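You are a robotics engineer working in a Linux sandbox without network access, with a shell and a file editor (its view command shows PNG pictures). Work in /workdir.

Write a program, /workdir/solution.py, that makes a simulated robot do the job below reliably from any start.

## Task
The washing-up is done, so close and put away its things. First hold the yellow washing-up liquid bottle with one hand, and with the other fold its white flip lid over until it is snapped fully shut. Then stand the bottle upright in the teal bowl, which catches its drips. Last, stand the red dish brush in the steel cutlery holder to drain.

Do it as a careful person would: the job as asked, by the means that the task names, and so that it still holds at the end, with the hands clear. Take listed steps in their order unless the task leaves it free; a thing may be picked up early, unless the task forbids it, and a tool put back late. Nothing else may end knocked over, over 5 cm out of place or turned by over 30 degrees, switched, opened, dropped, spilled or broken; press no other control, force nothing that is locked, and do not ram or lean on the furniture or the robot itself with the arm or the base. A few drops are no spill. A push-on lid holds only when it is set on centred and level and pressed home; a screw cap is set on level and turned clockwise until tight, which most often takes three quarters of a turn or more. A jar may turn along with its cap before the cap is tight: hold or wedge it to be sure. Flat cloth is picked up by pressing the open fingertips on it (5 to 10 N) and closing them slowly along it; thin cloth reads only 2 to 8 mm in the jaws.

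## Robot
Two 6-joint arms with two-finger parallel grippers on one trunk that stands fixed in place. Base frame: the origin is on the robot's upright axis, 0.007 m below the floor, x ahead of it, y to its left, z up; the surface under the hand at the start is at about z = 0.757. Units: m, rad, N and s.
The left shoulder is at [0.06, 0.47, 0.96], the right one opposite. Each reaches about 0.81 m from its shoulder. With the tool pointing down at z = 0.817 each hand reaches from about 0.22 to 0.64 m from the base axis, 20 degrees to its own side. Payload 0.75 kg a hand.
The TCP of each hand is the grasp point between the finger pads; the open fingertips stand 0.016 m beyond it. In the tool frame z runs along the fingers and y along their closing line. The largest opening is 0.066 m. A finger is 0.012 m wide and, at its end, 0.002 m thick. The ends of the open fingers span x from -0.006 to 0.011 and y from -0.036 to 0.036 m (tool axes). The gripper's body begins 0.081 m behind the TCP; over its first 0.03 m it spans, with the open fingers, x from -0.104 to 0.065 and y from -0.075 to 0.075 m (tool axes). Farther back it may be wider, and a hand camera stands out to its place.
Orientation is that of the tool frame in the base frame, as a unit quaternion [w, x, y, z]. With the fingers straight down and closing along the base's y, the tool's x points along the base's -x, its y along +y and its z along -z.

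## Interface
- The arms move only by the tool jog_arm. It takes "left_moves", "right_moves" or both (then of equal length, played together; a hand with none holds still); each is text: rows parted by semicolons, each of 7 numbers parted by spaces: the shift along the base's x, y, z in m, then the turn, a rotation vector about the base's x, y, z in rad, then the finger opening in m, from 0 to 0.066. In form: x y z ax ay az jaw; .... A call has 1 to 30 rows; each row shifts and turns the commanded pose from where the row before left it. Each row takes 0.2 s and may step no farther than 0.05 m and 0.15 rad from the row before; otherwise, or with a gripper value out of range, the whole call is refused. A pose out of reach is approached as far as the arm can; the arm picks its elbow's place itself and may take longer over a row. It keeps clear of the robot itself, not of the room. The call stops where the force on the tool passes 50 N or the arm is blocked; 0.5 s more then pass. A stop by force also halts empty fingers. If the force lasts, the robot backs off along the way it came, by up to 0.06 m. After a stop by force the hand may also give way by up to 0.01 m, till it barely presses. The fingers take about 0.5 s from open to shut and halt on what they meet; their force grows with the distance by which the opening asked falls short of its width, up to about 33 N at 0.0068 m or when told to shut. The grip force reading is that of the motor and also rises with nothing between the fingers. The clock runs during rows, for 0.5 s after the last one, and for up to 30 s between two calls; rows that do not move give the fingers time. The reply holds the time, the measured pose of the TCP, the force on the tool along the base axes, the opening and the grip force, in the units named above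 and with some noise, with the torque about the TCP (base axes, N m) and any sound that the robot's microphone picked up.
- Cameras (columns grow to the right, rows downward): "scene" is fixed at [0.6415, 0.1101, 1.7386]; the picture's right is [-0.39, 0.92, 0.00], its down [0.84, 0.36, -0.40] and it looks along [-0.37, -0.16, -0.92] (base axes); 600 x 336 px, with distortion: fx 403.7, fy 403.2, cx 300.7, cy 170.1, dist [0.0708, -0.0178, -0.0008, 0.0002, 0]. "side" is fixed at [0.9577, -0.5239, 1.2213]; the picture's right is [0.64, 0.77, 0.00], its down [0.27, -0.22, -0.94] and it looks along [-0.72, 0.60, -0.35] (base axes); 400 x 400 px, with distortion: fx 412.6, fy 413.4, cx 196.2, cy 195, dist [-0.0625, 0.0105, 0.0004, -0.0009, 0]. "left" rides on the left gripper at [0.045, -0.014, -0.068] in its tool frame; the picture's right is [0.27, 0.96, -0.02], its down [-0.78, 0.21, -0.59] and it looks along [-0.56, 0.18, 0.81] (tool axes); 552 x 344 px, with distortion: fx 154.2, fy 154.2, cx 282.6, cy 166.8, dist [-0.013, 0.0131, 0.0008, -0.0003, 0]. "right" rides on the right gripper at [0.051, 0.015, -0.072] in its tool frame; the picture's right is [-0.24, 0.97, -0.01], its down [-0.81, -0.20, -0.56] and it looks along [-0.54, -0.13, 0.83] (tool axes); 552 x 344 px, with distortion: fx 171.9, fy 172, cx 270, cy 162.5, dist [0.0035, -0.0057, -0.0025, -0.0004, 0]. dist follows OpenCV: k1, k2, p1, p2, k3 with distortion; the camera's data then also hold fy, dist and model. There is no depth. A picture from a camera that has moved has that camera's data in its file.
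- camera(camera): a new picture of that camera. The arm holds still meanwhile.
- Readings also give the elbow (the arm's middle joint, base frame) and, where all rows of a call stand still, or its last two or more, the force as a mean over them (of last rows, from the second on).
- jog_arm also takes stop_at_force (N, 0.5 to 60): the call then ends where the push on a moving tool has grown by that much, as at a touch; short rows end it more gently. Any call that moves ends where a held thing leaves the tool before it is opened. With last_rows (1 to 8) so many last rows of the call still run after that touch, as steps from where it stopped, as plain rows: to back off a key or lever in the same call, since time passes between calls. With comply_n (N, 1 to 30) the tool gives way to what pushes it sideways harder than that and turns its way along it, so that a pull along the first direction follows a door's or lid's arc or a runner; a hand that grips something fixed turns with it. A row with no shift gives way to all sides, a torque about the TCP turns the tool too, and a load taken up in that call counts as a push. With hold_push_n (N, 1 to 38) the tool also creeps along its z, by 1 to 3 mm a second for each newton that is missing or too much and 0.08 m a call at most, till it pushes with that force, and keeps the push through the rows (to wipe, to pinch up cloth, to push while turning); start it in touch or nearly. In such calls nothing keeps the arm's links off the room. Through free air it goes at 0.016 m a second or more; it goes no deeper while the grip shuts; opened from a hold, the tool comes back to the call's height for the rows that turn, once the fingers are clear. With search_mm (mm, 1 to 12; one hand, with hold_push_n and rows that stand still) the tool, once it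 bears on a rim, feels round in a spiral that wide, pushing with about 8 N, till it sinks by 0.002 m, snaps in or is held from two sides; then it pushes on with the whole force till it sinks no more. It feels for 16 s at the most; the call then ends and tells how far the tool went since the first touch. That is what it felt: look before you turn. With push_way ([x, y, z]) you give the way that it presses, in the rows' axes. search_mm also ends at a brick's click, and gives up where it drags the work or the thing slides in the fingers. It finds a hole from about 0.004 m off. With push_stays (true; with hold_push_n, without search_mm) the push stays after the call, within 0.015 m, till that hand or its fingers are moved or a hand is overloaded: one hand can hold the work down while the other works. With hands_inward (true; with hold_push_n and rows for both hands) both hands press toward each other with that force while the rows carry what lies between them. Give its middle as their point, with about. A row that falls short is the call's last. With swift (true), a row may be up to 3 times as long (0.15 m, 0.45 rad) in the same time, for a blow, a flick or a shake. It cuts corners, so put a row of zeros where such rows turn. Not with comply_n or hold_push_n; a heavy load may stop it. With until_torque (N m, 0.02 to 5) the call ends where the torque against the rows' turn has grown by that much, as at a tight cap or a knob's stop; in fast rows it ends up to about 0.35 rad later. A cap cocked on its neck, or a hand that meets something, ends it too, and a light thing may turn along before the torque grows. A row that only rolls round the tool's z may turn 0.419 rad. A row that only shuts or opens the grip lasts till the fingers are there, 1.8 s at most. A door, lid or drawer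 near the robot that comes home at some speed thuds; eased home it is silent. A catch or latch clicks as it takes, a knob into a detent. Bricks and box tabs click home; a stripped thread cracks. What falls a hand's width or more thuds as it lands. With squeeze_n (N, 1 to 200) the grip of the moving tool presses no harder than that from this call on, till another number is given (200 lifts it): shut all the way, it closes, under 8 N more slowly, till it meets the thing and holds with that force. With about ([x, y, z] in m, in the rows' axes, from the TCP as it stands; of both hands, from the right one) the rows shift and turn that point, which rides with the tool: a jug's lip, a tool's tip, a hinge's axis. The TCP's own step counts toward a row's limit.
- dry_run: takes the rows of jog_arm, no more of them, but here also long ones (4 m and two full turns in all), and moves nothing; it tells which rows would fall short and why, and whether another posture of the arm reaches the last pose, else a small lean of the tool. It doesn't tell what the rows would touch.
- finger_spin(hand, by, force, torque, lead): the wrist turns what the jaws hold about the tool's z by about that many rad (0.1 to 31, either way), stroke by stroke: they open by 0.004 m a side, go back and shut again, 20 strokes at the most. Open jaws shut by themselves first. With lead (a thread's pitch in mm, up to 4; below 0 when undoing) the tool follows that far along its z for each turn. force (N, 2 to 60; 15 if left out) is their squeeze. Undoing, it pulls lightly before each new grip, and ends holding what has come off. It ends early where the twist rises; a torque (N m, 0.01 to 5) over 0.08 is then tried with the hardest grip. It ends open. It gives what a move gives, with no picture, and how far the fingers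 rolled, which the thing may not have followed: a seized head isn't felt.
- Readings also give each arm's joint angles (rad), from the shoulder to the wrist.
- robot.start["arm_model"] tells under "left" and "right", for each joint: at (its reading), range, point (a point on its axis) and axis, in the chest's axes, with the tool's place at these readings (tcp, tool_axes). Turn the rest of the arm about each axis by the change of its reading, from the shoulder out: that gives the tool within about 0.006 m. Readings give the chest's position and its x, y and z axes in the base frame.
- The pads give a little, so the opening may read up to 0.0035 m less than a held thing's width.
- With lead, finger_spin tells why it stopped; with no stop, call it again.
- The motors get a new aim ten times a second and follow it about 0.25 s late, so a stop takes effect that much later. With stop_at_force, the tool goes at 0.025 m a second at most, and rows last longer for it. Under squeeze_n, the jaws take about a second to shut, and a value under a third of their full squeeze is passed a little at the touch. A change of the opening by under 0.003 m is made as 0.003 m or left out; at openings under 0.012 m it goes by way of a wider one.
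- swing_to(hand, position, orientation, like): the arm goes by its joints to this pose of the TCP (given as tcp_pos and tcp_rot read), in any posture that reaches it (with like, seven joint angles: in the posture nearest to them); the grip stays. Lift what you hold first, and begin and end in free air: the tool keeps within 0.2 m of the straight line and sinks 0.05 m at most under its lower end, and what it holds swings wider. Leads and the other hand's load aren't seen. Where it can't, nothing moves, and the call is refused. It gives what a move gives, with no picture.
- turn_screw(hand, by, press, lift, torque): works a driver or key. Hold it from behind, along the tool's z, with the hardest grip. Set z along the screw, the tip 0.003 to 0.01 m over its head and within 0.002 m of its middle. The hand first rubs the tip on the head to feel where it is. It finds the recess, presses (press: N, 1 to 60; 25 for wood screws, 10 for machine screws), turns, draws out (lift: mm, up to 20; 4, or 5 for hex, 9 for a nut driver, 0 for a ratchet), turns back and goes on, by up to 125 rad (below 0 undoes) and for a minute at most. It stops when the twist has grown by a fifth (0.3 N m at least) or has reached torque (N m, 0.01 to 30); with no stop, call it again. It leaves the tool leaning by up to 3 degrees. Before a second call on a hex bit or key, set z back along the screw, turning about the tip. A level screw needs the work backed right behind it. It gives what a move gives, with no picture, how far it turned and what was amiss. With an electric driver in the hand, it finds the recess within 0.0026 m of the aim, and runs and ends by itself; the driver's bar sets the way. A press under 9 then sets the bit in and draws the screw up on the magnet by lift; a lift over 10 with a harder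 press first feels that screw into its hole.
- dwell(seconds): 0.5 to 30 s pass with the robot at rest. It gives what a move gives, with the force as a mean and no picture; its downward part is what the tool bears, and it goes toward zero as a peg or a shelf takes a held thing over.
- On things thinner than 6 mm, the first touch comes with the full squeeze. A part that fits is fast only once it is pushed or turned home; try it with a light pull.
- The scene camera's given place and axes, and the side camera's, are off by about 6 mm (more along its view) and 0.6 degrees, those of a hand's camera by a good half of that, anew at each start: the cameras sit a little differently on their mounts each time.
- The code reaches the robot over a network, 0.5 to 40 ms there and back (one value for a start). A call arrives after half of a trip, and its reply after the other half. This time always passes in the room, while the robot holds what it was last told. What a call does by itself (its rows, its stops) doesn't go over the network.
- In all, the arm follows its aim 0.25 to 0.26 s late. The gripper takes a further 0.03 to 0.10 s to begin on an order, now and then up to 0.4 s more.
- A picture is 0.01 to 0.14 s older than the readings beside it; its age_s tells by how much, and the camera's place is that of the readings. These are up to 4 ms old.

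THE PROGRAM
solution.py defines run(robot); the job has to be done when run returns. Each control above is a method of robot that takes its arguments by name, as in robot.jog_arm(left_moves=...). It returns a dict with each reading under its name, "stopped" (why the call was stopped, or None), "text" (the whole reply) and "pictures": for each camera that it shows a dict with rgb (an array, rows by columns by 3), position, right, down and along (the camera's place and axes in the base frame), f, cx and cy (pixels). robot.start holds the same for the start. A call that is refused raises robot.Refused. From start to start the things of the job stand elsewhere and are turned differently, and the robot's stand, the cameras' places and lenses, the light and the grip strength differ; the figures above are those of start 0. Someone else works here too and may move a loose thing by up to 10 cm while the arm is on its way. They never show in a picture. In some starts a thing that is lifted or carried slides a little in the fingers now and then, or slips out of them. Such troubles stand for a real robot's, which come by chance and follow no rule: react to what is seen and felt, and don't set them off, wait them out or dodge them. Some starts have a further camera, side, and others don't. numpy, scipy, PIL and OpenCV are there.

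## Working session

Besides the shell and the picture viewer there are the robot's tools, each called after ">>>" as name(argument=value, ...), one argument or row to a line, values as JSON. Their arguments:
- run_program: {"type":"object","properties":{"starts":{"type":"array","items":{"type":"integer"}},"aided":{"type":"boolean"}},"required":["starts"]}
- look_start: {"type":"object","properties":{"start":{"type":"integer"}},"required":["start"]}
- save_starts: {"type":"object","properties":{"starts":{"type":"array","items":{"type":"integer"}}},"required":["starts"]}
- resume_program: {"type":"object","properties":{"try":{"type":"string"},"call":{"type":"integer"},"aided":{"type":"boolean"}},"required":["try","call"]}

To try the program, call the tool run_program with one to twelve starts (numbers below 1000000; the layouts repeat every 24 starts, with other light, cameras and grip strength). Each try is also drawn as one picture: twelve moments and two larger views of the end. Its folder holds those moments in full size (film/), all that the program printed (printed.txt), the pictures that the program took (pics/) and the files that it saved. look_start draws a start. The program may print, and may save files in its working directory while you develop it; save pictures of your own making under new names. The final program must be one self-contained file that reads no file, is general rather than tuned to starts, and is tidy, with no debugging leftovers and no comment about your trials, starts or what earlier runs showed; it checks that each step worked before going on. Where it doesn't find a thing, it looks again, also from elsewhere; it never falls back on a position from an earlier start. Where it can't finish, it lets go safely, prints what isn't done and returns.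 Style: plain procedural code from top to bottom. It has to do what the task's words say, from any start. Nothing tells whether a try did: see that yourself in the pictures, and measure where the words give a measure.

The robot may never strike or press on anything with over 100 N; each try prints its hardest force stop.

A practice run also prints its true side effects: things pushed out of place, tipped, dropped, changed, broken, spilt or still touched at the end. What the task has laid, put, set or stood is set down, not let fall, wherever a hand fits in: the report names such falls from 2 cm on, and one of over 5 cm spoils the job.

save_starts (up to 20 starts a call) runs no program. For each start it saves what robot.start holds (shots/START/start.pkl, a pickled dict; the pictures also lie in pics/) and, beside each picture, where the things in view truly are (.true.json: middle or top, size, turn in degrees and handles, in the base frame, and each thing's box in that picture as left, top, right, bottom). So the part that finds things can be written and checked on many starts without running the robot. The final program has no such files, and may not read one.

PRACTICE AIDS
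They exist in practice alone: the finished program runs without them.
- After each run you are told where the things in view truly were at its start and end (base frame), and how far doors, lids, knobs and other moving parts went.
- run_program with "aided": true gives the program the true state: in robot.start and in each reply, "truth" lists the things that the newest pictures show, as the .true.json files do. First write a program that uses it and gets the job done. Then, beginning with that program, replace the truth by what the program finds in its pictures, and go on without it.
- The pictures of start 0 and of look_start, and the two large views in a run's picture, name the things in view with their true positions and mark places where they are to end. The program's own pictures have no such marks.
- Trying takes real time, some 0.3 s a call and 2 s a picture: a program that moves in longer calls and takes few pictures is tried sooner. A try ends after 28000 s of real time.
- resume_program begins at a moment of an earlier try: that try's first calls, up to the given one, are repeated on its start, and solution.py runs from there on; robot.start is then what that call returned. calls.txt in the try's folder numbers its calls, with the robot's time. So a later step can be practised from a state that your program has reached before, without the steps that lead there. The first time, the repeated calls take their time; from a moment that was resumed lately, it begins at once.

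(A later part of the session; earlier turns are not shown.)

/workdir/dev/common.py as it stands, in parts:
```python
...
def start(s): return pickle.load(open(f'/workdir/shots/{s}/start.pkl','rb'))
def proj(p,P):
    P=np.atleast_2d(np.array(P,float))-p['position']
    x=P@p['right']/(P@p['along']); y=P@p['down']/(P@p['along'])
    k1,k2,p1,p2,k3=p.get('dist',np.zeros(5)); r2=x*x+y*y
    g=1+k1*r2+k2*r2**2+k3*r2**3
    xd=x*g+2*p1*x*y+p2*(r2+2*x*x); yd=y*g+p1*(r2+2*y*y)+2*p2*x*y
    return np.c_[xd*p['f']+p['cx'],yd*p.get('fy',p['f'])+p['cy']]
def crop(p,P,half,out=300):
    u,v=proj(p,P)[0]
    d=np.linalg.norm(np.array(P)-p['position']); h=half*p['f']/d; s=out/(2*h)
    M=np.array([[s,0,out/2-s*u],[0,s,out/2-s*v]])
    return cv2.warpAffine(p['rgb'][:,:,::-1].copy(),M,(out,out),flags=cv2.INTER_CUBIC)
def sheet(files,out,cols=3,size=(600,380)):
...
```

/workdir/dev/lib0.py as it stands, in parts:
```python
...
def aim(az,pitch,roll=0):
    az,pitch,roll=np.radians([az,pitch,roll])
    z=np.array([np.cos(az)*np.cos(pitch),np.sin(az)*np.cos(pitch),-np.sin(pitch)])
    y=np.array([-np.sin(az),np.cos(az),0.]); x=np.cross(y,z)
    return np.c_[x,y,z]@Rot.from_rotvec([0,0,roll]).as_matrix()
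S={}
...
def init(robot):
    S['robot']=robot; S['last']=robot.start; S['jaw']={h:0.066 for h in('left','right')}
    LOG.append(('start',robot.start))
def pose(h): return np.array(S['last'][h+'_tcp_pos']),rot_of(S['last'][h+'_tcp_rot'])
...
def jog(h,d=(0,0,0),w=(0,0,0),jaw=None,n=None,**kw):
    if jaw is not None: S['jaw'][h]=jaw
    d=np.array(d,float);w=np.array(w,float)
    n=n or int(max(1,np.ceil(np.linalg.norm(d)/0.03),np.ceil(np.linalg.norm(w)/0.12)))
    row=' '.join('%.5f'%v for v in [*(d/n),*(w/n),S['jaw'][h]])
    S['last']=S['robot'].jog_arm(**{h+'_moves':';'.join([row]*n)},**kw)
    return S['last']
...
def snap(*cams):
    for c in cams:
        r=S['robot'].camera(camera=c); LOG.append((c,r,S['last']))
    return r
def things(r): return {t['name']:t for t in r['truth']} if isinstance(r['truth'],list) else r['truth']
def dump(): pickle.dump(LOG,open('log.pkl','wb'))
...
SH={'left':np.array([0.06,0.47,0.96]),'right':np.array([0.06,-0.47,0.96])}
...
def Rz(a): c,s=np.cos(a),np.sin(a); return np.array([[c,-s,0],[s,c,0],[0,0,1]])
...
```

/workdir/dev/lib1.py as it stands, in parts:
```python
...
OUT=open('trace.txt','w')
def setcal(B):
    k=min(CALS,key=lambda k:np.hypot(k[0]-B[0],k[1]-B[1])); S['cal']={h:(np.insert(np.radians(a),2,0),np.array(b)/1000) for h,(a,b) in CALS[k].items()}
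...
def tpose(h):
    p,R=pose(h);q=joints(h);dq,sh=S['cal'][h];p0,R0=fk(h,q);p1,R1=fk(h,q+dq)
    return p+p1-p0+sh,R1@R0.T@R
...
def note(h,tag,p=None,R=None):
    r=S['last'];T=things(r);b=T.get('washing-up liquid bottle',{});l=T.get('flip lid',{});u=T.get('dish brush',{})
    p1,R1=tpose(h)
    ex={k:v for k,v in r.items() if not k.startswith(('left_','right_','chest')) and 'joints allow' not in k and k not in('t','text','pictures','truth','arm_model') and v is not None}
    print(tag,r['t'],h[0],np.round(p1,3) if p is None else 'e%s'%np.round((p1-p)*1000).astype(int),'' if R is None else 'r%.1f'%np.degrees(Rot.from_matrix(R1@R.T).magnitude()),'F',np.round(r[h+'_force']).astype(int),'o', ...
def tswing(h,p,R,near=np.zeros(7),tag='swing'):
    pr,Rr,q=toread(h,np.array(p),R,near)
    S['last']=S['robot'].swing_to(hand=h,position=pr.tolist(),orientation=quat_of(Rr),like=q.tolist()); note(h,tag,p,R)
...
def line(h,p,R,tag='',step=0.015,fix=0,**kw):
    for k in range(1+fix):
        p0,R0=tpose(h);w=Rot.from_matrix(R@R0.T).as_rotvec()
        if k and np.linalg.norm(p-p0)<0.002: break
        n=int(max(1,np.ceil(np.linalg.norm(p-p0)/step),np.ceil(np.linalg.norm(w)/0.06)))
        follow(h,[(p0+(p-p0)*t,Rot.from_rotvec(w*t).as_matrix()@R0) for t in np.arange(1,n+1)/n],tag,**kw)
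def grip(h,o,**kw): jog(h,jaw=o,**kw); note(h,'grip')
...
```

```bash
cd /workdir/runs; grep -v -E "^(left|right|chest|pre |still)" 006_start3/trace.txt; grep -E "^(delta|arc|press|up|grip|lift|off)" 006_start7/trace.txt
```

```text
swing 1.6 r e[ 2  2 -7] r1.8 F [10  8  9] o 0.066 0.1 q [ 0.06  1.31 -0.04] | [0.459, -0.002, 0.836] yaw -123 tilt [0 0] lid 150.0 
swing 5.2 l e[ 1  0 -2] r0.4 F [ 3 -1  5] o 0.066 0.1 q [ 0.82 -0.91 -0.47] | [0.459, -0.002, 0.836] yaw -123 tilt [0 0] lid 150.0 
in 9.8 l e[ 0  1 -1] r0.7 F [-9 11  6] o 0.066 0.0 q [ 0.68 -0.88 -0.39] | [0.459, -0.002, 0.836] yaw -123 tilt [0 0] lid 150.0 
grip 12.5 l [ 0.46  -0.002  0.897]  F [-6  6  4] o 0.0274 8.6 q [ 0.68 -0.88 -0.39] | [0.459, -0.002, 0.836] yaw -122 tilt [1 0] lid 150.0 
turn 16.6 l e[-2 -2 -2] r1.4 F [-14   9   5] o 0.0262 10.6 q [-1.17 -1.05  0.79] | [0.457, -0.003, 0.836] yaw -180 tilt [0 0] lid 150.0 
turn 19.0 l e[ 3 -1 -4] r0.9 F [10 -8 -2] o 0.026 10.2 q [-0.36 -0.83  0.24] | [0.462, -0.005, 0.835] yaw -159 tilt [0 1] lid 150.0 
delta -43.389021320835546
grip 20.2 r [ 0.332 -0.299  1.092]  F [9 6 4] o 0.0 23.5 q [ 0.06  1.3  -0.04] | [0.462, -0.005, 0.835] yaw -158 tilt [1 1] lid 150.0 
swing 21.7 r e[-2 -5 -9] r1.6 F [-11 -12  -3] o 0.0 23.6 q [ 0.33  0.67 -0.48] | [0.462, -0.005, 0.835] yaw -158 tilt [1 0] lid 150.0 
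behind 23.4 r e[1 5 6] r1.1 F [2 0 6] o 0.0 23.4 q [ 0.5   0.43 -0.69] | [0.462, -0.005, 0.835] yaw -158 tilt [1 0] lid 150.0 
behind 24.2 r e[0 2 1] r0.5 F [2 2 4] o 0.0 23.5 q [ 0.49  0.42 -0.68] | [0.462, -0.005, 0.835] yaw -158 tilt [1 0] lid 150.0 
behind 24.9 r e[ 0  0 -1] r0.3 F [0 2 4] o 0.0 23.7 q [ 0.49  0.43 -0.67] | [0.462, -0.005, 0.835] yaw -158 tilt [1 0] lid 150.0 
arc-5 26.3 r e[-3 -3 -6] r1.0 F [-14 -12  -1] o 0.0 23.0 q [ 0.49  0.48 -0.68] | [0.462, -0.005, 0.835] yaw -158 tilt [1 0] lid 150.0 
arc20 27.7 r e[ 0  0 -1] r0.4 F [-14 -12  -2] o 0.0 23.0 q [ 0.48  0.54 -0.68] | [0.462, -0.005, 0.835] yaw -158 tilt [1 0] lid 120.4 
arc50 28.7 r e[0 0 0] r0.2 F [-15 -13  -2] o 0.0 24.3 q [ 0.45  0.59 -0.66] | [0.462, -0.005, 0.835] yaw -158 tilt [1 0] lid 102.9 
arc80 29.6 r e[ 0 -1 -2] r0.1 F [-15 -14  -3] o 0.0 23.5 q [ 0.44  0.63 -0.65] | [0.462, -0.005, 0.835] yaw -158 tilt [1 0] lid 76.3 
arc110 30.6 r e[-1  0  1] r0.2 F [-17 -14  -3] o 0.0 23.1 q [ 0.43  0.66 -0.64] | [0.462, -0.005, 0.835] yaw -159 tilt [1 0] lid 49.1 
arc135 31.6 r e[0 0 0] r0.6 F [-17 -13  -2] o 0.0 23.9 q [ 0.44  0.66 -0.64] | [0.462, -0.005, 0.835] yaw -159 tilt [1 0] lid 17.4 
over 32.5 r e[1 0 0] r0.4 F [-18 -16  -3] o 0.0 23.8 q [ 0.46  0.68 -0.66] | [0.462, -0.005, 0.835] yaw -159 tilt [1 0] lid 8.4 
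press 33.3 r [ 0.47  -0.006  0.955]  F [-10  -8   2] o 0.0 23.7 q [ 0.45  0.68 -0.67] | [0.462, -0.005, 0.835] yaw -159 tilt [1 0] lid 0.0 {'heard': 'click'}
t: 33.3
heard: click
up 34.1 r [ 0.471 -0.005  0.964]  F [-11 -10  -7] o 0.0 23.9 q [ 0.43  0.72 -0.64] | [0.462, -0.005, 0.835] yaw -159 tilt [1 0] lid 0.0 
away 36.3 r e[ 5  2 -1] r0.8 F [14 14  2] o 0.0 23.9 q [ 0.35  0.64 -0.51] | [0.462, -0.005, 0.835] yaw -159 tilt [1 0] lid 0.0 
swing 37.9 r e[ 3  4 -7] r1.3 F [11  8  6] o 0.0 23.7 q [ 0.07  1.3  -0.06] | [0.462, -0.005, 0.835] yaw -159 tilt [1 0] lid 0.0 
lift 40.0 l e[  1   1 -31] r3.4 F [  1   2 -13] o 0.0262 11.0 q [-0.45 -0.57  0.38] | [0.459, 0.001, 0.917] yaw -154 tilt [ 1 -3] lid 0.0 
carry 44.2 l e[ 4 -2 18] r0.9 F [ 14  -5 -11] o 0.026 10.3 q [-0.6  -0.74  0.45] | [0.533, 0.242, 0.969] yaw -135 tilt [-1  1] lid 0.0 
carry 45.1 l e[-3 -1 12] r1.4 F [ 8 -3  0] o 0.026 10.7 q [-0.58 -0.78  0.42] | [0.527, 0.244, 0.963] yaw -136 tilt [-2  1] lid 0.0 
carry 45.9 l e[-3  1  5] r0.5 F [-9  1  1] o 0.026 10.5 q [-0.59 -0.78  0.42] | [0.526, 0.246, 0.955] yaw -136 tilt [ 0 -1] lid 0.0 
lower 47.8 l e[-1  1  0] r0.1 F [-6  1  4] o 0.026 11.0 q [-0.48 -1.02  0.24] | [0.528, 0.246, 0.858] yaw -135 tilt [1 0] lid 0.0 
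down 48.5 l [0.528 0.248 0.915]  F [-9  2  4] o 0.026 10.5 q [-0.47 -1.03  0.24] | [0.528, 0.247, 0.853] yaw -135 tilt [ 1 -1] lid 0.0 
down 49.3 l [0.527 0.248 0.911]  F [-8  2  4] o 0.026 10.4 q [-0.47 -1.04  0.23] | [0.527, 0.247, 0.849] yaw -136 tilt [ 1 -1] lid 0.0 
down 50.0 l [0.527 0.248 0.907]  F [-8  2  4] o 0.026 10.8 q [-0.47 -1.05  0.22] | [0.527, 0.247, 0.845] yaw -136 tilt [ 1 -1] lid 0.0 
down 50.8 l [0.527 0.248 0.905]  F [-9  1  8] o 0.026 10.8 q [-0.46 -1.06  0.22] | [0.526, 0.246, 0.843] yaw -136 tilt [1 0] lid 0.0 
down 51.5 l [0.526 0.247 0.904]  F [-8  1  8] o 0.026 10.5 q [-0.46 -1.08  0.21] | [0.526, 0.246, 0.843] yaw -136 tilt [1 0] lid 0.0 
down 52.3 l [0.527 0.247 0.903]  F [-10   2  10] o 0.0259 10.3 q [-0.46 -1.09  0.21] | [0.527, 0.246, 0.842] yaw -136 tilt [1 0] lid 0.0 
down 53.0 l [0.527 0.247 0.903]  F [-10   3  10] o 0.0258 10.0 q [-0.45 -1.1   0.2 ] | [0.527, 0.246, 0.842] yaw -135 tilt [1 0] lid 0.0 
grip 54.8 l [0.527 0.247 0.902]  F [-2  0 -1] o 0.0658 0.1 q [-0.45 -1.1   0.2 ] | [0.526, 0.246, 0.843] yaw -136 tilt [ 0 -1] lid 0.0 
off 56.5 l e[  4  -3 -17] r1.5 F [11 -4 -9] o 0.0658 0.0 q [-0.55 -0.93  0.32] | [0.526, 0.247, 0.843] yaw -136 tilt [0 0] lid 0.0 
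grip 13.9 l [ 0.444 -0.027  0.906]  F [-7 11  5] o 0.0274 8.4 q [ 0.73 -0.85 -0.43] | [0.442, -0.026, 0.843] yaw -131 tilt [0 0] lid 150.0 
delta -43.13134236406105
grip 21.5 r [ 0.332 -0.299  1.092]  F [7 7 4] o 0.0 25.9 q [-0.04  1.3   0.04] | [0.443, -0.029, 0.842] yaw -159 tilt [1 0] lid 150.0 
arc-5 26.7 r e[-3 -3 -5] r0.8 F [-10 -10  -1] o 0.0 25.7 q [ 0.38  0.43 -0.61] | [0.443, -0.029, 0.842] yaw -159 tilt [1 0] lid 150.0 
arc20 28.0 r e[-3  3  2] r0.6 F [-13 -11  -1] o 0.0 25.5 q [ 0.38  0.5  -0.61] | [0.443, -0.029, 0.842] yaw -159 tilt [1 0] lid 131.6 
arc50 28.9 r e[ 2 -3 -3] r0.4 F [-12 -12  -1] o 0.0 26.4 q [ 0.35  0.54 -0.59] | [0.443, -0.029, 0.842] yaw -159 tilt [1 0] lid 106.1 
arc80 29.8 r e[ 1  0 -1] r0.4 F [-12 -11  -2] o 0.0 26.3 q [ 0.34  0.58 -0.58] | [0.443, -0.029, 0.842] yaw -159 tilt [1 0] lid 82.6 
arc110 30.8 r e[-1  1  1] r0.5 F [-13 -11  -2] o 0.0 25.5 q [ 0.36  0.61 -0.6 ] | [0.443, -0.029, 0.842] yaw -159 tilt [1 0] lid 54.9 
arc135 31.7 r e[0 0 0] r0.3 F [-8 -7  1] o 0.0 25.7 q [ 0.36  0.61 -0.61] | [0.443, -0.029, 0.842] yaw -159 tilt [1 0] lid 20.4 
press 33.1 r [ 0.451 -0.03   0.962]  F [-5 -3  2] o 0.0 25.6 q [ 0.36  0.62 -0.62] | [0.443, -0.029, 0.842] yaw -159 tilt [1 0] lid 0.0 {'heard': 'click'}
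up 33.9 r [ 0.452 -0.03   0.969]  F [-8 -7 -4] o 0.0 25.9 q [ 0.34  0.66 -0.6 ] | [0.443, -0.029, 0.842] yaw -159 tilt [1 0] lid 0.0 
lift 39.7 l e[  3   3 -35] r4.3 F [ -1   2 -14] o 0.0259 10.6 q [-0.46 -0.54  0.42] | [0.443, -0.024, 0.918] yaw -149 tilt [ 2 -1] lid 0.0 
grip 53.2 l [0.404 0.212 0.9  ]  F [-3  0  8] o 0.0659 0.1 q [-0.46 -1.28  0.12] | [0.409, 0.202, 0.85] yaw -137 tilt [0 1] lid 0.0 
off 54.9 l e[ 4 -3 -8] r0.9 F [ 12  -5 -12] o 0.0659 0.1 q [-0.58 -1.07  0.28] | [0.409, 0.201, 0.85] yaw -137 tilt [0 0] lid 0.0 
```

```bash
cd /workdir/dev; grep -E "^(carry|lower|down)" ../runs/006_start7/trace.txt; cat > e4.py <<'E'
def run(robot):
    init(robot); S['brush']=1
    T=things(robot.start);b=T['washing-up liquid bottle'];u=T['dish brush']
    B=np.array(b['centre'][:2]+[b['foot_top_z'][0]]); setcal(B); H=np.array(T['spoon holder']['top'])
    O=np.array(u['centre'][:2]+[B[2]]);Q=Rz(np.radians(u['yaw']))
    lean={0.423:8,0.459:16,0.442:28}[B[0]]
    tswing('left',[0.35,0.1,1.0],aim(-60,50))
    c=pose('left')[0]
    for d in ([0,0,0.1],0,0,0,[0,0,-0.1],0,0,[0.1,0,0],0,[0,0.1,0],0,[0,0,0.1],[-0.1,-0.1,-0.1]):
        d=np.zeros(3)+d; jog('left',d,n=5); c=c+d; print('cmd',d,np.round((pose('left')[0]-c)*1000,1),S['last']['left_force'],file=OUT)
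    PAD=np.array([0.003,0,0.006]); g=np.array([0.04,0,0.034])
    R=aim(u['yaw'],105); G=O+Q@g
    grip('right',0.04)
    tswing('right',G-R@PAD-0.12*R[:,2],R)
    line('right',G-R@PAD-0.05*R[:,2],R,'pre',fix=2); snap('right')
    line('right',G-R@PAD,R,'in',fix=2)
    grip('right',0); snap('right','side')
    p,R=tpose('right'); Qh=R.T@Q; foot=R.T@(O+Q@[-0.125,0,0.008]-p)
    line('right',p+0.05*Z,R,'lift');line('right',p+0.28*Z,R,'lift')
    az=np.degrees(np.arctan2(*(H-SH['right'])[1::-1])); f=np.array([np.cos(np.radians(az)),np.sin(np.radians(az)),0])
    R=aim(az,15+lean+4)
    off=0.047-0.008/np.cos(np.radians(lean))-0.111*np.tan(np.radians(lean))-0.003
    P=H+f*off-R@foot
    tswing('right',P+0.17*Z-f*off,R)
    line('right',P+0.14*Z-f*off,R,'over',fix=2); snap('right','left','side','scene')
    line('right',P+0.015*Z,R,'down',fix=2)
    for i in range(6): jog('right',[0,0,-0.004]); note('right','down')
    snap('left','side')
    grip('right',0.024); jog('right',n=3); note('right','wait');grip('right',0.05); jog('right',n=5); note('right','wait')
    line('right',P-0.1*R[:,2],R,'off'); jog('right',n=15); note('right','wait')
    snap('left','side')
    dump()
E
cat lib0.py lib1.py e4.py > ../solution.py
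```

```text
carry 43.6 l e[ 1 -5 26] r1.9 F [14 -9 -8] o 0.0259 10.4 q [-0.63 -0.82  0.46] | [0.411, 0.201, 0.981] yaw -138 tilt [-2  5] lid 0.0 
carry 44.5 l e[-3  2 16] r1.9 F [ 2 -2  5] o 0.0259 11.0 q [-0.63 -0.87  0.44] | [0.407, 0.209, 0.971] yaw -138 tilt [-2  4] lid 0.0 
carry 45.4 l e[0 1 0] r0.4 F [0 1 2] o 0.0259 11.1 q [-0.6  -0.87  0.41] | [0.409, 0.208, 0.955] yaw -137 tilt [-2  3] lid 0.0 
lower 47.3 l e[ 0  0 -1] r0.5 F [4 0 6] o 0.0259 10.9 q [-0.48 -1.18  0.18] | [0.409, 0.206, 0.863] yaw -137 tilt [-1  4] lid 0.0 
down 48.0 l [0.405 0.212 0.922]  F [0 0 7] o 0.0259 10.2 q [-0.48 -1.19  0.17] | [0.408, 0.206, 0.858] yaw -137 tilt [-1  3] lid 0.0 
down 48.8 l [0.404 0.212 0.918]  F [1 0 6] o 0.0259 11.1 q [-0.47 -1.2   0.16] | [0.408, 0.206, 0.854] yaw -137 tilt [-1  4] lid 0.0 
down 49.5 l [0.404 0.212 0.914]  F [-4  1  8] o 0.0259 11.0 q [-0.47 -1.22  0.15] | [0.407, 0.206, 0.851] yaw -137 tilt [-1  3] lid 0.0 
down 50.2 l [0.403 0.212 0.913]  F [-4  2 10] o 0.0259 11.1 q [-0.47 -1.24  0.15] | [0.407, 0.206, 0.85] yaw -137 tilt [-1  3] lid 0.0 
down 50.9 l [0.403 0.212 0.911]  F [-8  3 12] o 0.0259 10.8 q [-0.46 -1.26  0.14] | [0.407, 0.206, 0.849] yaw -137 tilt [-1  3] lid 0.0 
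down 51.6 l [0.405 0.212 0.91 ]  F [-8  2 14] o 0.0256 11.2 q [-0.46 -1.27  0.13] | [0.408, 0.205, 0.849] yaw -137 tilt [0 3] lid 0.0 
down 52.3 l [0.405 0.212 0.909]  F [-8  3 17] o 0.0256 9.9 q [-0.46 -1.29  0.13] | [0.408, 0.205, 0.848] yaw -138 tilt [0 3] lid 0.0 
```

>>> run_program(
  starts=[2,3,7],
  aided=true,
)

```text
start 2: the program crashed; ended at 36 s after 27 calls; force stops 0; side effects: dish brush is still touched; picture: runs/007_start2/film.png
truly, at the start (base frame, m): washing-up liquid bottle middle [0.423, -0.001, 0.849], turned -159.0 degrees; flip lid middle [0.391, -0.013, 0.947], turned to 150.0 degrees (shut 0.0, open 150.0); bowl top [0.412, 0.154, 0.766], turned -8.0 degrees; dish brush middle [0.245, -0.019, 0.778], turned -90.0 degrees; spoon holder top [0.418, -0.176, 0.763], turned -32.0 degrees; steel spoon holder middle [0.418, -0.176, 0.816], turned -32.0 degrees; teal bowl middle [0.412, 0.154, 0.796], turned -8.0 degrees
truly, at the end (base frame, m): washing-up liquid bottle middle [0.423, -0.001, 0.849], turned -159.0 degrees; flip lid middle [0.391, -0.013, 0.947], turned to 150.0 degrees (shut 0.0, open 150.0); bowl top [0.412, 0.154, 0.766], turned -8.0 degrees; dish brush middle [0.251, -0.008, 1.06], turned -90.0 degrees; spoon holder top [0.418, -0.176, 0.763], turned -32.0 degrees; teal bowl middle [0.412, 0.154, 0.796], turned -8.0 degrees; steel spoon holder middle [0.418, -0.176, 0.816], turned -32.0 degrees
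truly, parts that move: flip lid turns from 0 (shut) to 150 (open) degrees: 150 at the start, 150 to 150 on the way, 150 at the end
Traceback (most recent call last):
  File "solution.py", line 136, in run
    tswing('right',P+0.17*Z-f*off,R)
    ~~~~~~^^^^^^^^^^^^^^^^^^^^^^^^^^
  File "solution.py", line 92, in tswing
    S['last']=S['robot'].swing_to(hand=h,position=pr.tolist(),orientation=quat_of(Rr),like=q.tolist()); note(h,tag,p,R)
              ~~~~~~~~~~~~~~~~~~~^^^^^^^^^^^^^^^^^^^^^^^^^^^^^^^^^^^^^^^^^^^^^^^^^^^^^^^^^^^^^^^^^^^^^
Refused: it found no way there; nothing moved

start 3: the program crashed; ended at 23 s after 15 calls; force stops 0; side effects: none; picture: runs/007_start3/film.png
truly, at the start (base frame, m): washing-up liquid bottle middle [0.459, -0.002, 0.836], turned -123.0 degrees; flip lid middle [0.441, -0.031, 0.935], turned to 150.0 degrees (shut 0.0, open 150.0); bowl top [0.529, 0.246, 0.753], turned -138.0 degrees; dish brush middle [0.327, -0.003, 0.766], turned 102.0 degrees; spoon holder top [0.457, -0.167, 0.75], turned -179.0 degrees; steel spoon holder middle [0.457, -0.167, 0.804], turned -179.0 degrees; teal bowl middle [0.529, 0.246, 0.783], turned -138.0 degrees; steel wok turner middle [0.469, -0.409, 0.847], turned -134.0 degrees
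truly, at the end (base frame, m): washing-up liquid bottle middle [0.459, -0.002, 0.836], turned -123.0 degrees; flip lid middle [0.441, -0.031, 0.935], turned to 150.0 degrees (shut 0.0, open 150.0); bowl top [0.529, 0.246, 0.753], turned -138.0 degrees; dish brush middle [0.327, -0.003, 0.766], turned 102.0 degrees; spoon holder top [0.457, -0.167, 0.75], turned -179.0 degrees; teal bowl middle [0.529, 0.246, 0.783], turned -138.0 degrees; steel spoon holder middle [0.457, -0.167, 0.804], turned -179.0 degrees; steel wok turner middle [0.469, -0.409, 0.847], turned -134.0 degrees
truly, parts that move: flip lid turns from 0 (shut) to 150 (open) degrees: 150 at the start, 150 to 150 on the way, 150 at the end
Traceback (most recent call last):
  File "solution.py", line 126, in run
    tswing('right',G-R@PAD-0.12*R[:,2],R)
    ~~~~~~^^^^^^^^^^^^^^^^^^^^^^^^^^^^^^^
  File "solution.py", line 91, in tswing
    pr,Rr,q=toread(h,np.array(p),R,near)
            ~~~~~~^^^^^^^^^^^^^^^^^^^^^^
  File "solution.py", line 83, in toread
    dq,sh=S['cal'][h]; q=min(iks(h,p-sh,R),key=lambda q:np.abs(q-near).sum())-dq
                         ~~~^^^^^^^^^^^^^^^^^^^^^^^^^^^^^^^^^^^^^^^^^^^^^^^^^
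ValueError: min() iterable argument is empty

start 7: the program ran to its end; ended at 57 s after 52 calls; force stops 0; side effects: dish brush on the floor; picture: runs/007_start7/film.png
truly, at the start (base frame, m): washing-up liquid bottle middle [0.442, -0.026, 0.843], turned -133.0 degrees; flip lid middle [0.419, -0.051, 0.942], turned to 150.0 degrees (shut 0.0, open 150.0); bowl top [0.406, 0.213, 0.76], turned 72.0 degrees; dish brush middle [0.305, -0.04, 0.773], turned -84.0 degrees; spoon holder top [0.462, -0.223, 0.757], turned -4.0 degrees; steel spoon holder middle [0.462, -0.223, 0.811], turned -4.0 degrees; teal bowl middle [0.406, 0.213, 0.79], turned 72.0 degrees; flask cup middle [0.614, -0.306, 0.985], turned 19.0 degrees; vacuum flask middle [0.614, -0.306, 0.88], turned 19.0 degrees; big wash pot middle [0.474, -0.462, 0.816], turned -121.0 degrees; steel wok turner middle [0.571, -0.454, 0.854], turned -176.0 degrees
truly, at the end (base frame, m): washing-up liquid bottle middle [0.442, -0.026, 0.843], turned -133.0 degrees; flip lid middle [0.419, -0.051, 0.942], turned to 150.0 degrees (shut 0.0, open 150.0); bowl top [0.406, 0.213, 0.76], turned 72.0 degrees; spoon holder top [0.462, -0.223, 0.757], turned -4.0 degrees; steel spoon holder middle [0.462, -0.223, 0.811], turned -4.0 degrees; flask cup middle [0.614, -0.306, 0.985], turned 19.0 degrees; vacuum flask middle [0.614, -0.306, 0.88], turned 19.0 degrees; teal bowl middle [0.406, 0.213, 0.79], turned 72.0 degrees; steel wok turner middle [0.571, -0.454, 0.854], turned -176.0 degrees; big wash pot middle [0.474, -0.462, 0.816], turned -121.0 degrees; blue scouring sponge middle [0.673, -0.169, 0.763]; tumbler middle [0.637, 0.238, 0.799], turned -109.0 degrees; small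 white bowl middle [0.829, -0.108, 0.929], turned 13.0 degrees; blue tap lever middle [0.394, -0.605, 1.205], turned to 0.0 degrees (shut 0.0, open 90.0); mint green pan middle [0.817, -0.102, 0.891], turned 154.0 degrees
truly, parts that move: flip lid turns from 0 (shut) to 150 (open) degrees: 150 at the start, 150 to 150 on the way, 150 at the end; blue tap lever turns from 0 (shut) to 90 (open) degrees: 0 at the start, 0 to 0 on the way, 0 at the end
```

```bash
cd /workdir/runs; cat 007_start2/trace.txt; grep -h -E "^(grip|lift|over|wait)" 007_start3/trace.txt 007_start7/trace.txt
```

```text
swing 2.2 l e[  0  -1 -16] r2.6 F [ 10 -13   1] o 0.0661 0.1 q [ 0.2   0.55 -0.36] | [0.245, -0.019, 0.778] -90.0 0 [0.759, 0.798] [[0.244, 0.046, 0.772]] 
cmd [0.  0.  0.1] [ 0.2 -0.4 -8.1] [0.2, 0.4, -10.0]
cmd [0. 0. 0.] [ 0.3 -0.7 -7.6] [-1.1, -0.2, -9.1]
cmd [0. 0. 0.] [ 0.3 -0.7 -7.6] [-0.5, 0.1, -9.9]
cmd [0. 0. 0.] [ 0.3 -0.7 -7.6] [-0.5, -0.4, -9.4]
cmd [ 0.   0.  -0.1] [-0.3  2.5 15.3] [0.9, -2.5, 6.6]
cmd [0. 0. 0.] [-0.4  2.5 14.8] [0.9, -2.0, 6.8]
cmd [0. 0. 0.] [-0.4  2.5 14.8] [1.7, -0.5, 7.1]
cmd [0.1 0.  0. ] [-3.2  3.7  6.5] [-13.0, 9.5, -3.5]
cmd [0. 0. 0.] [-2.7  3.3  6.6] [-13.8, 8.9, -3.0]
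cmd [0.  0.1 0. ] [ 2.  -0.9 -1.8] [14.1, -8.3, -1.1]
cmd [0. 0. 0.] [ 1.5 -0.1 -1.5] [13.4, -9.2, -1.2]
cmd [0.  0.  0.1] [ 1.5 -1.2 -8.2] [-0.7, -0.4, -8.8]
cmd [-0.1 -0.1 -0.1] [ 3.4  2.4 15.7] [2.3, -0.6, 6.7]
grip 23.1 r [ 0.265 -0.123  1.083]  F [-1 -2 -2] o 0.04 0.0 q [0.   1.71 1.04] | [0.245, -0.019, 0.778] -90.0 0 [0.759, 0.798] [[0.244, 0.046, 0.772]] 
swing 25.0 r e[ 1 -1 -3] r0.7 F [1 4 4] o 0.04 0.1 q [0.15 0.86 2.63] | [0.245, -0.019, 0.778] -90.0 0 [0.759, 0.798] [[0.244, 0.046, 0.772]] 
pre 26.6 r e[ 0 -2  1] r0.2 F [0 1 5] o 0.04 0.0 q [0.18 0.67 2.62] | [0.245, -0.019, 0.778] -90.0 0 [0.759, 0.798] [[0.244, 0.046, 0.772]] 
pre 27.3 r e[-1 -2 -1] r0.2 F [-3 -6  5] o 0.04 0.2 q [0.18 0.67 2.62] | [0.245, -0.019, 0.778] -90.0 0 [0.759, 0.798] [[0.244, 0.046, 0.772]] 
pre 28.0 r e[-1 -1 -1] r0.1 F [ -6 -13   2] o 0.04 0.0 q [0.18 0.67 2.62] | [0.245, -0.019, 0.778] -90.0 0 [0.759, 0.798] [[0.244, 0.046, 0.772]] 
in 29.4 r e[-2 -1  0] r0.6 F [ -5 -10   4] o 0.04 0.1 q [0.2  0.57 2.6 ] | [0.245, -0.019, 0.778] -90.0 0 [0.759, 0.798] [[0.244, 0.046, 0.772]] 
grip 30.3 r [ 0.244 -0.064  0.798]  F [ -5 -10   7] o 0.0157 33.3 q [0.2  0.56 2.6 ] | [0.244, -0.019, 0.778] -90.0 1 [0.758, 0.799] [[0.244, 0.046, 0.772]] 
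lift 31.7 r e[ -2  -2 -19] r2.1 F [  0   0 -11] o 0.0157 32.9 q [0.17 0.69 2.63] | [0.242, -0.021, 0.809] -90.0 1 [0.787, 0.831] [[0.241, 0.044, 0.801]] 
lift 35.7 r e[ 7 10  1] r0.5 F [ 0  1 -8] o 0.0157 33.3 q [0.1  1.42 2.76] | [0.251, -0.008, 1.06] -90.0 1 [1.038, 1.082] [[0.25, 0.057, 1.055]] 
grip 23.0 r [ 0.27  -0.109  1.072]  F [1 2 3] o 0.04 0.1 q [0.   1.68 1.04] | [0.327, -0.003, 0.766] 102.0 0 [0.746, 0.785] [[0.342, -0.067, 0.759]] 
grip 22.7 r [ 0.315 -0.167  1.079]  F [0 1 0] o 0.04 0.0 q [0.   1.68 0.87] | [0.305, -0.04, 0.773] -84.0 0 [0.753, 0.792] [[0.297, 0.025, 0.766]] 
grip 29.5 r [ 0.309 -0.084  0.791]  F [-6 -8  3] o 0.0158 33.3 q [0.28 0.64 2.14] | [0.303, -0.04, 0.773] -84.0 0 [0.753, 0.792] [[0.296, 0.024, 0.766]] 
lift 30.9 r e[ -1  -4 -18] r2.0 F [ -1   0 -10] o 0.0158 32.5 q [0.24 0.76 2.18] | [0.301, -0.045, 0.805] -84.0 2 [0.784, 0.826] [[0.293, 0.02, 0.798]] 
lift 33.9 r e[   4    4 -105] r1.1 F [4 5 4] o 0.0 25.9 q [0.17 1.15 2.31] | [0.338, -0.001, 0.055] 44.0 39 [-0.002, 0.112] [[0.29, -0.044, 0.063]] {'stopped': 'stopped in row 10 (right hand): the held thing left the tool; the commanded pose is now the measured one', 'heard': 'thud, thud', 'stopped in row 10 (right hand)': 'the held thing left the tool; the commanded pose is now the measured one'}
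over 37.2 r e[3 1 6] r1.0 F [16 11  4] o 0.0 25.5 q [-0.03  0.65 -0.02] | [0.429, 0.006, 0.016] 34.0 138 [-0.027, 0.06] [[0.373, -0.026, 0.014]] 
over 37.9 r e[ 1 -1  1] r0.4 F [15  8  3] o 0.0 25.7 q [-0.04  0.65 -0.02] | [0.429, 0.006, 0.016] 34.0 138 [-0.027, 0.06] [[0.373, -0.026, 0.014]] 
grip 47.3 r [ 0.5   -0.201  0.91 ]  F [-2 -1  5] o 0.0241 0.0 q [-0.04  0.17 -0.  ] | None None None None None 
wait 48.5 r [ 0.5   -0.201  0.91 ]  F [-1 -1  5] o 0.0241 0.1 q [-0.04  0.17 -0.  ] | None None None None None 
grip 49.4 r [ 0.501 -0.201  0.911]  F [ 0 -1  6] o 0.05 0.0 q [-0.08  0.17  0.03] | None None None None None 
wait 50.9 r [ 0.501 -0.201  0.911]  F [ 0 -2  6] o 0.05 0.0 q [-0.08  0.17  0.03] | None None None None None 
wait 56.5 r [ 0.44  -0.238  0.977]  F [13  7 -2] o 0.05 0.1 q [-0.04  0.35 -0.  ] | None None None None None 
```

```bash
cd /workdir/dev; ls ../runs/007_start7/film ../runs/007_start7/pics/*.png | tr '\n' ' '; python3 -c "
from common import *
fs=sorted(glob.glob(f'../runs/007_start7/pics/*.png'))[4:]
ff=sorted(glob.glob(f'../runs/007_start7/film/*.png'))
p={k:np.array(v) if isinstance(v,list) else v for k,v in json.load(open(fs[2][:-3]+'json')).items()}; p['rgb']=cv2.imread(fs[2])[:,:,::-1]
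sheet(fs[:2]+[crop(p,[0.3,-0.08,0.85],0.2,380)]+ff[5:8],'../pics/a.png')
"
```

```text
../runs/007_start7/pics/000_left.png ../runs/007_start7/pics/000_right.png ../runs/007_start7/pics/000_scene.png ../runs/007_start7/pics/000_side.png ../runs/007_start7/pics/022_right.png ../runs/007_start7/pics/028_right.png ../runs/007_start7/pics/029_side.png ../runs/007_start7/pics/036_right.png ../runs/007_start7/pics/037_left.png ../runs/007_start7/pics/038_side.png ../runs/007_start7/pics/039_scene.png ../runs/007_start7/pics/050_left.png ../runs/007_start7/pics/051_side.png ../runs/007_start7/pics/060_left.png ../runs/007_start7/pics/061_side.png  ../runs/007_start7/film: 00_0s.png 01_5s.png 02_11s.png 03_17s.png 04_23s.png 05_28s.png 06_34s.png 07_38s.png 08_43s.png 09_48s.png 10_56s.png 11_57s.png 
```

View /workdir/pics/a.png

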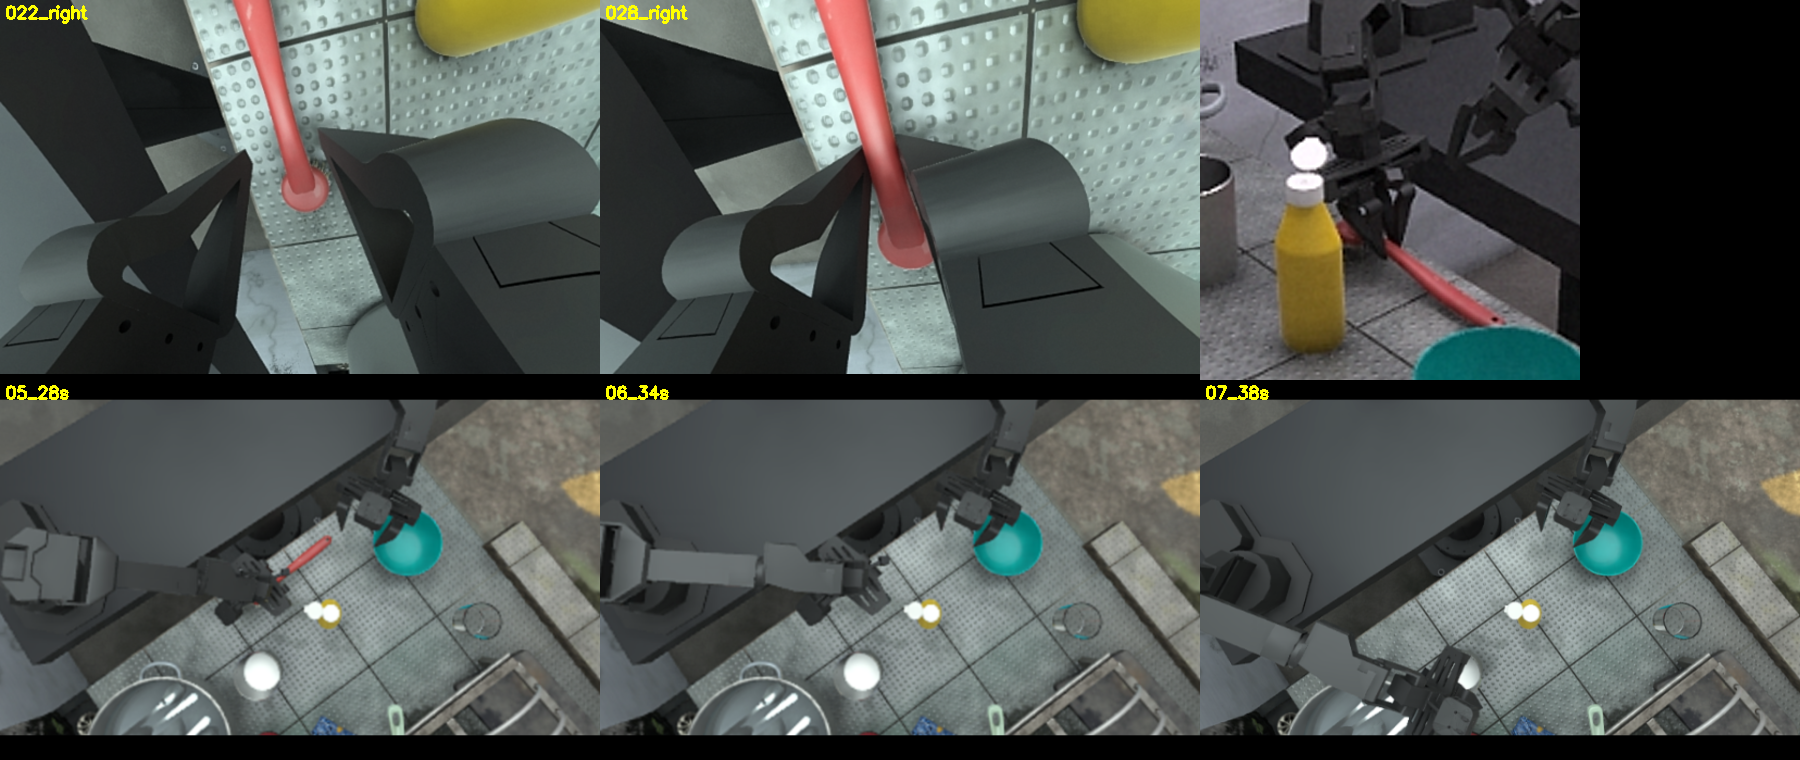

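```bash
cd /workdir/dev; python3 -c "
from vis0 import *
ims=[]
def seg(im,p,a,b,c):
    P=np.linspace(a,b,30); P=P[(P-p['position'])@p['along']>0.05]
    if len(P)>1: cv2.polylines(im,[np.round(np.clip(proj(p,P),-2000,2000)).astype(np.int32)],False,c,1)
for s,c in((2,'scene'),(13,'scene'),(8,'scene'),(4,'side'),(9,'side'),(7,'side'),(3,'side'),(10,'side'),(6,'side')):
    p=start(s)['pictures'][c]; im=p['rgb'][:,:,::-1].copy()
    seg(im,p,[0.2,-0.6,0.833],[0.2,0.6,0.833],(0,255,0)); seg(im,p,[-0.15,0,0.833],[-0.15,0,1.3],(0,255,0))
    ims.append(im)
sheet(ims,'../pics/a.png',3,(600,400))
import re
for f in glob.glob('../shots/*/pics/*.true.json'):
    for t in json.load(open(f))['things']:
        if 'tap' in t['name']: print(f[9:12],t)
" | sort -u | cut -c1-250 | head -12
```

```text
23/ {'name': 'blue tap lever', 'centre': [0.338, -0.66, 1.211], 'handles': [[0.313, -0.658, 1.212]], 'moves': 'turns', 'axis': [0.0, 0.0, 1.0], 'pivot': [0.361, -0.661, 1.179], 'now': 0.0, 'shut_open': [0.0, 90.0], 'box': [-42, 266, -13, 304]}
23/ {'name': 'blue tap lever', 'centre': [0.338, -0.66, 1.211], 'handles': [[0.313, -0.658, 1.212]], 'moves': 'turns', 'axis': [0.0, 0.0, 1.0], 'pivot': [0.361, -0.661, 1.179], 'now': 0.0, 'shut_open': [0.0, 90.0], 'box': [38, 87, 63, 93]}
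23/ {'name': 'blue tap lever', 'centre': [0.338, -0.66, 1.211], 'handles': [[0.313, -0.658, 1.212]], 'moves': 'turns', 'axis': [0.0, 0.0, 1.0], 'pivot': [0.361, -0.661, 1.179], 'now': 0.0, 'shut_open': [0.0, 90.0]}
30/ {'name': 'blue tap lever', 'centre': [0.334, -0.7, 1.199], 'handles': [[0.309, -0.701, 1.2]], 'moves': 'turns', 'axis': [0.0, 0.0, 1.0], 'pivot': [0.357, -0.7, 1.167], 'now': 0.0, 'shut_open': [0.0, 90.0], 'box': [237, 47, 268, 54]}
30/ {'name': 'blue tap lever', 'centre': [0.334, -0.7, 1.199], 'handles': [[0.309, -0.701, 1.2]], 'moves': 'turns', 'axis': [0.0, 0.0, 1.0], 'pivot': [0.357, -0.7, 1.167], 'now': 0.0, 'shut_open': [0.0, 90.0]}
6/p {'name': 'blue tap lever', 'centre': [0.334, -0.7, 1.199], 'handles': [[0.309, -0.7, 1.2]], 'moves': 'turns', 'axis': [0.0, 0.0, 1.0], 'pivot': [0.357, -0.7, 1.167], 'now': 0.0, 'shut_open': [0.0, 90.0], 'box': [221, 82, 239, 86]}
6/p {'name': 'blue tap lever', 'centre': [0.334, -0.7, 1.199], 'handles': [[0.309, -0.7, 1.2]], 'moves': 'turns', 'axis': [0.0, 0.0, 1.0], 'pivot': [0.357, -0.7, 1.167], 'now': 0.0, 'shut_open': [0.0, 90.0]}
```

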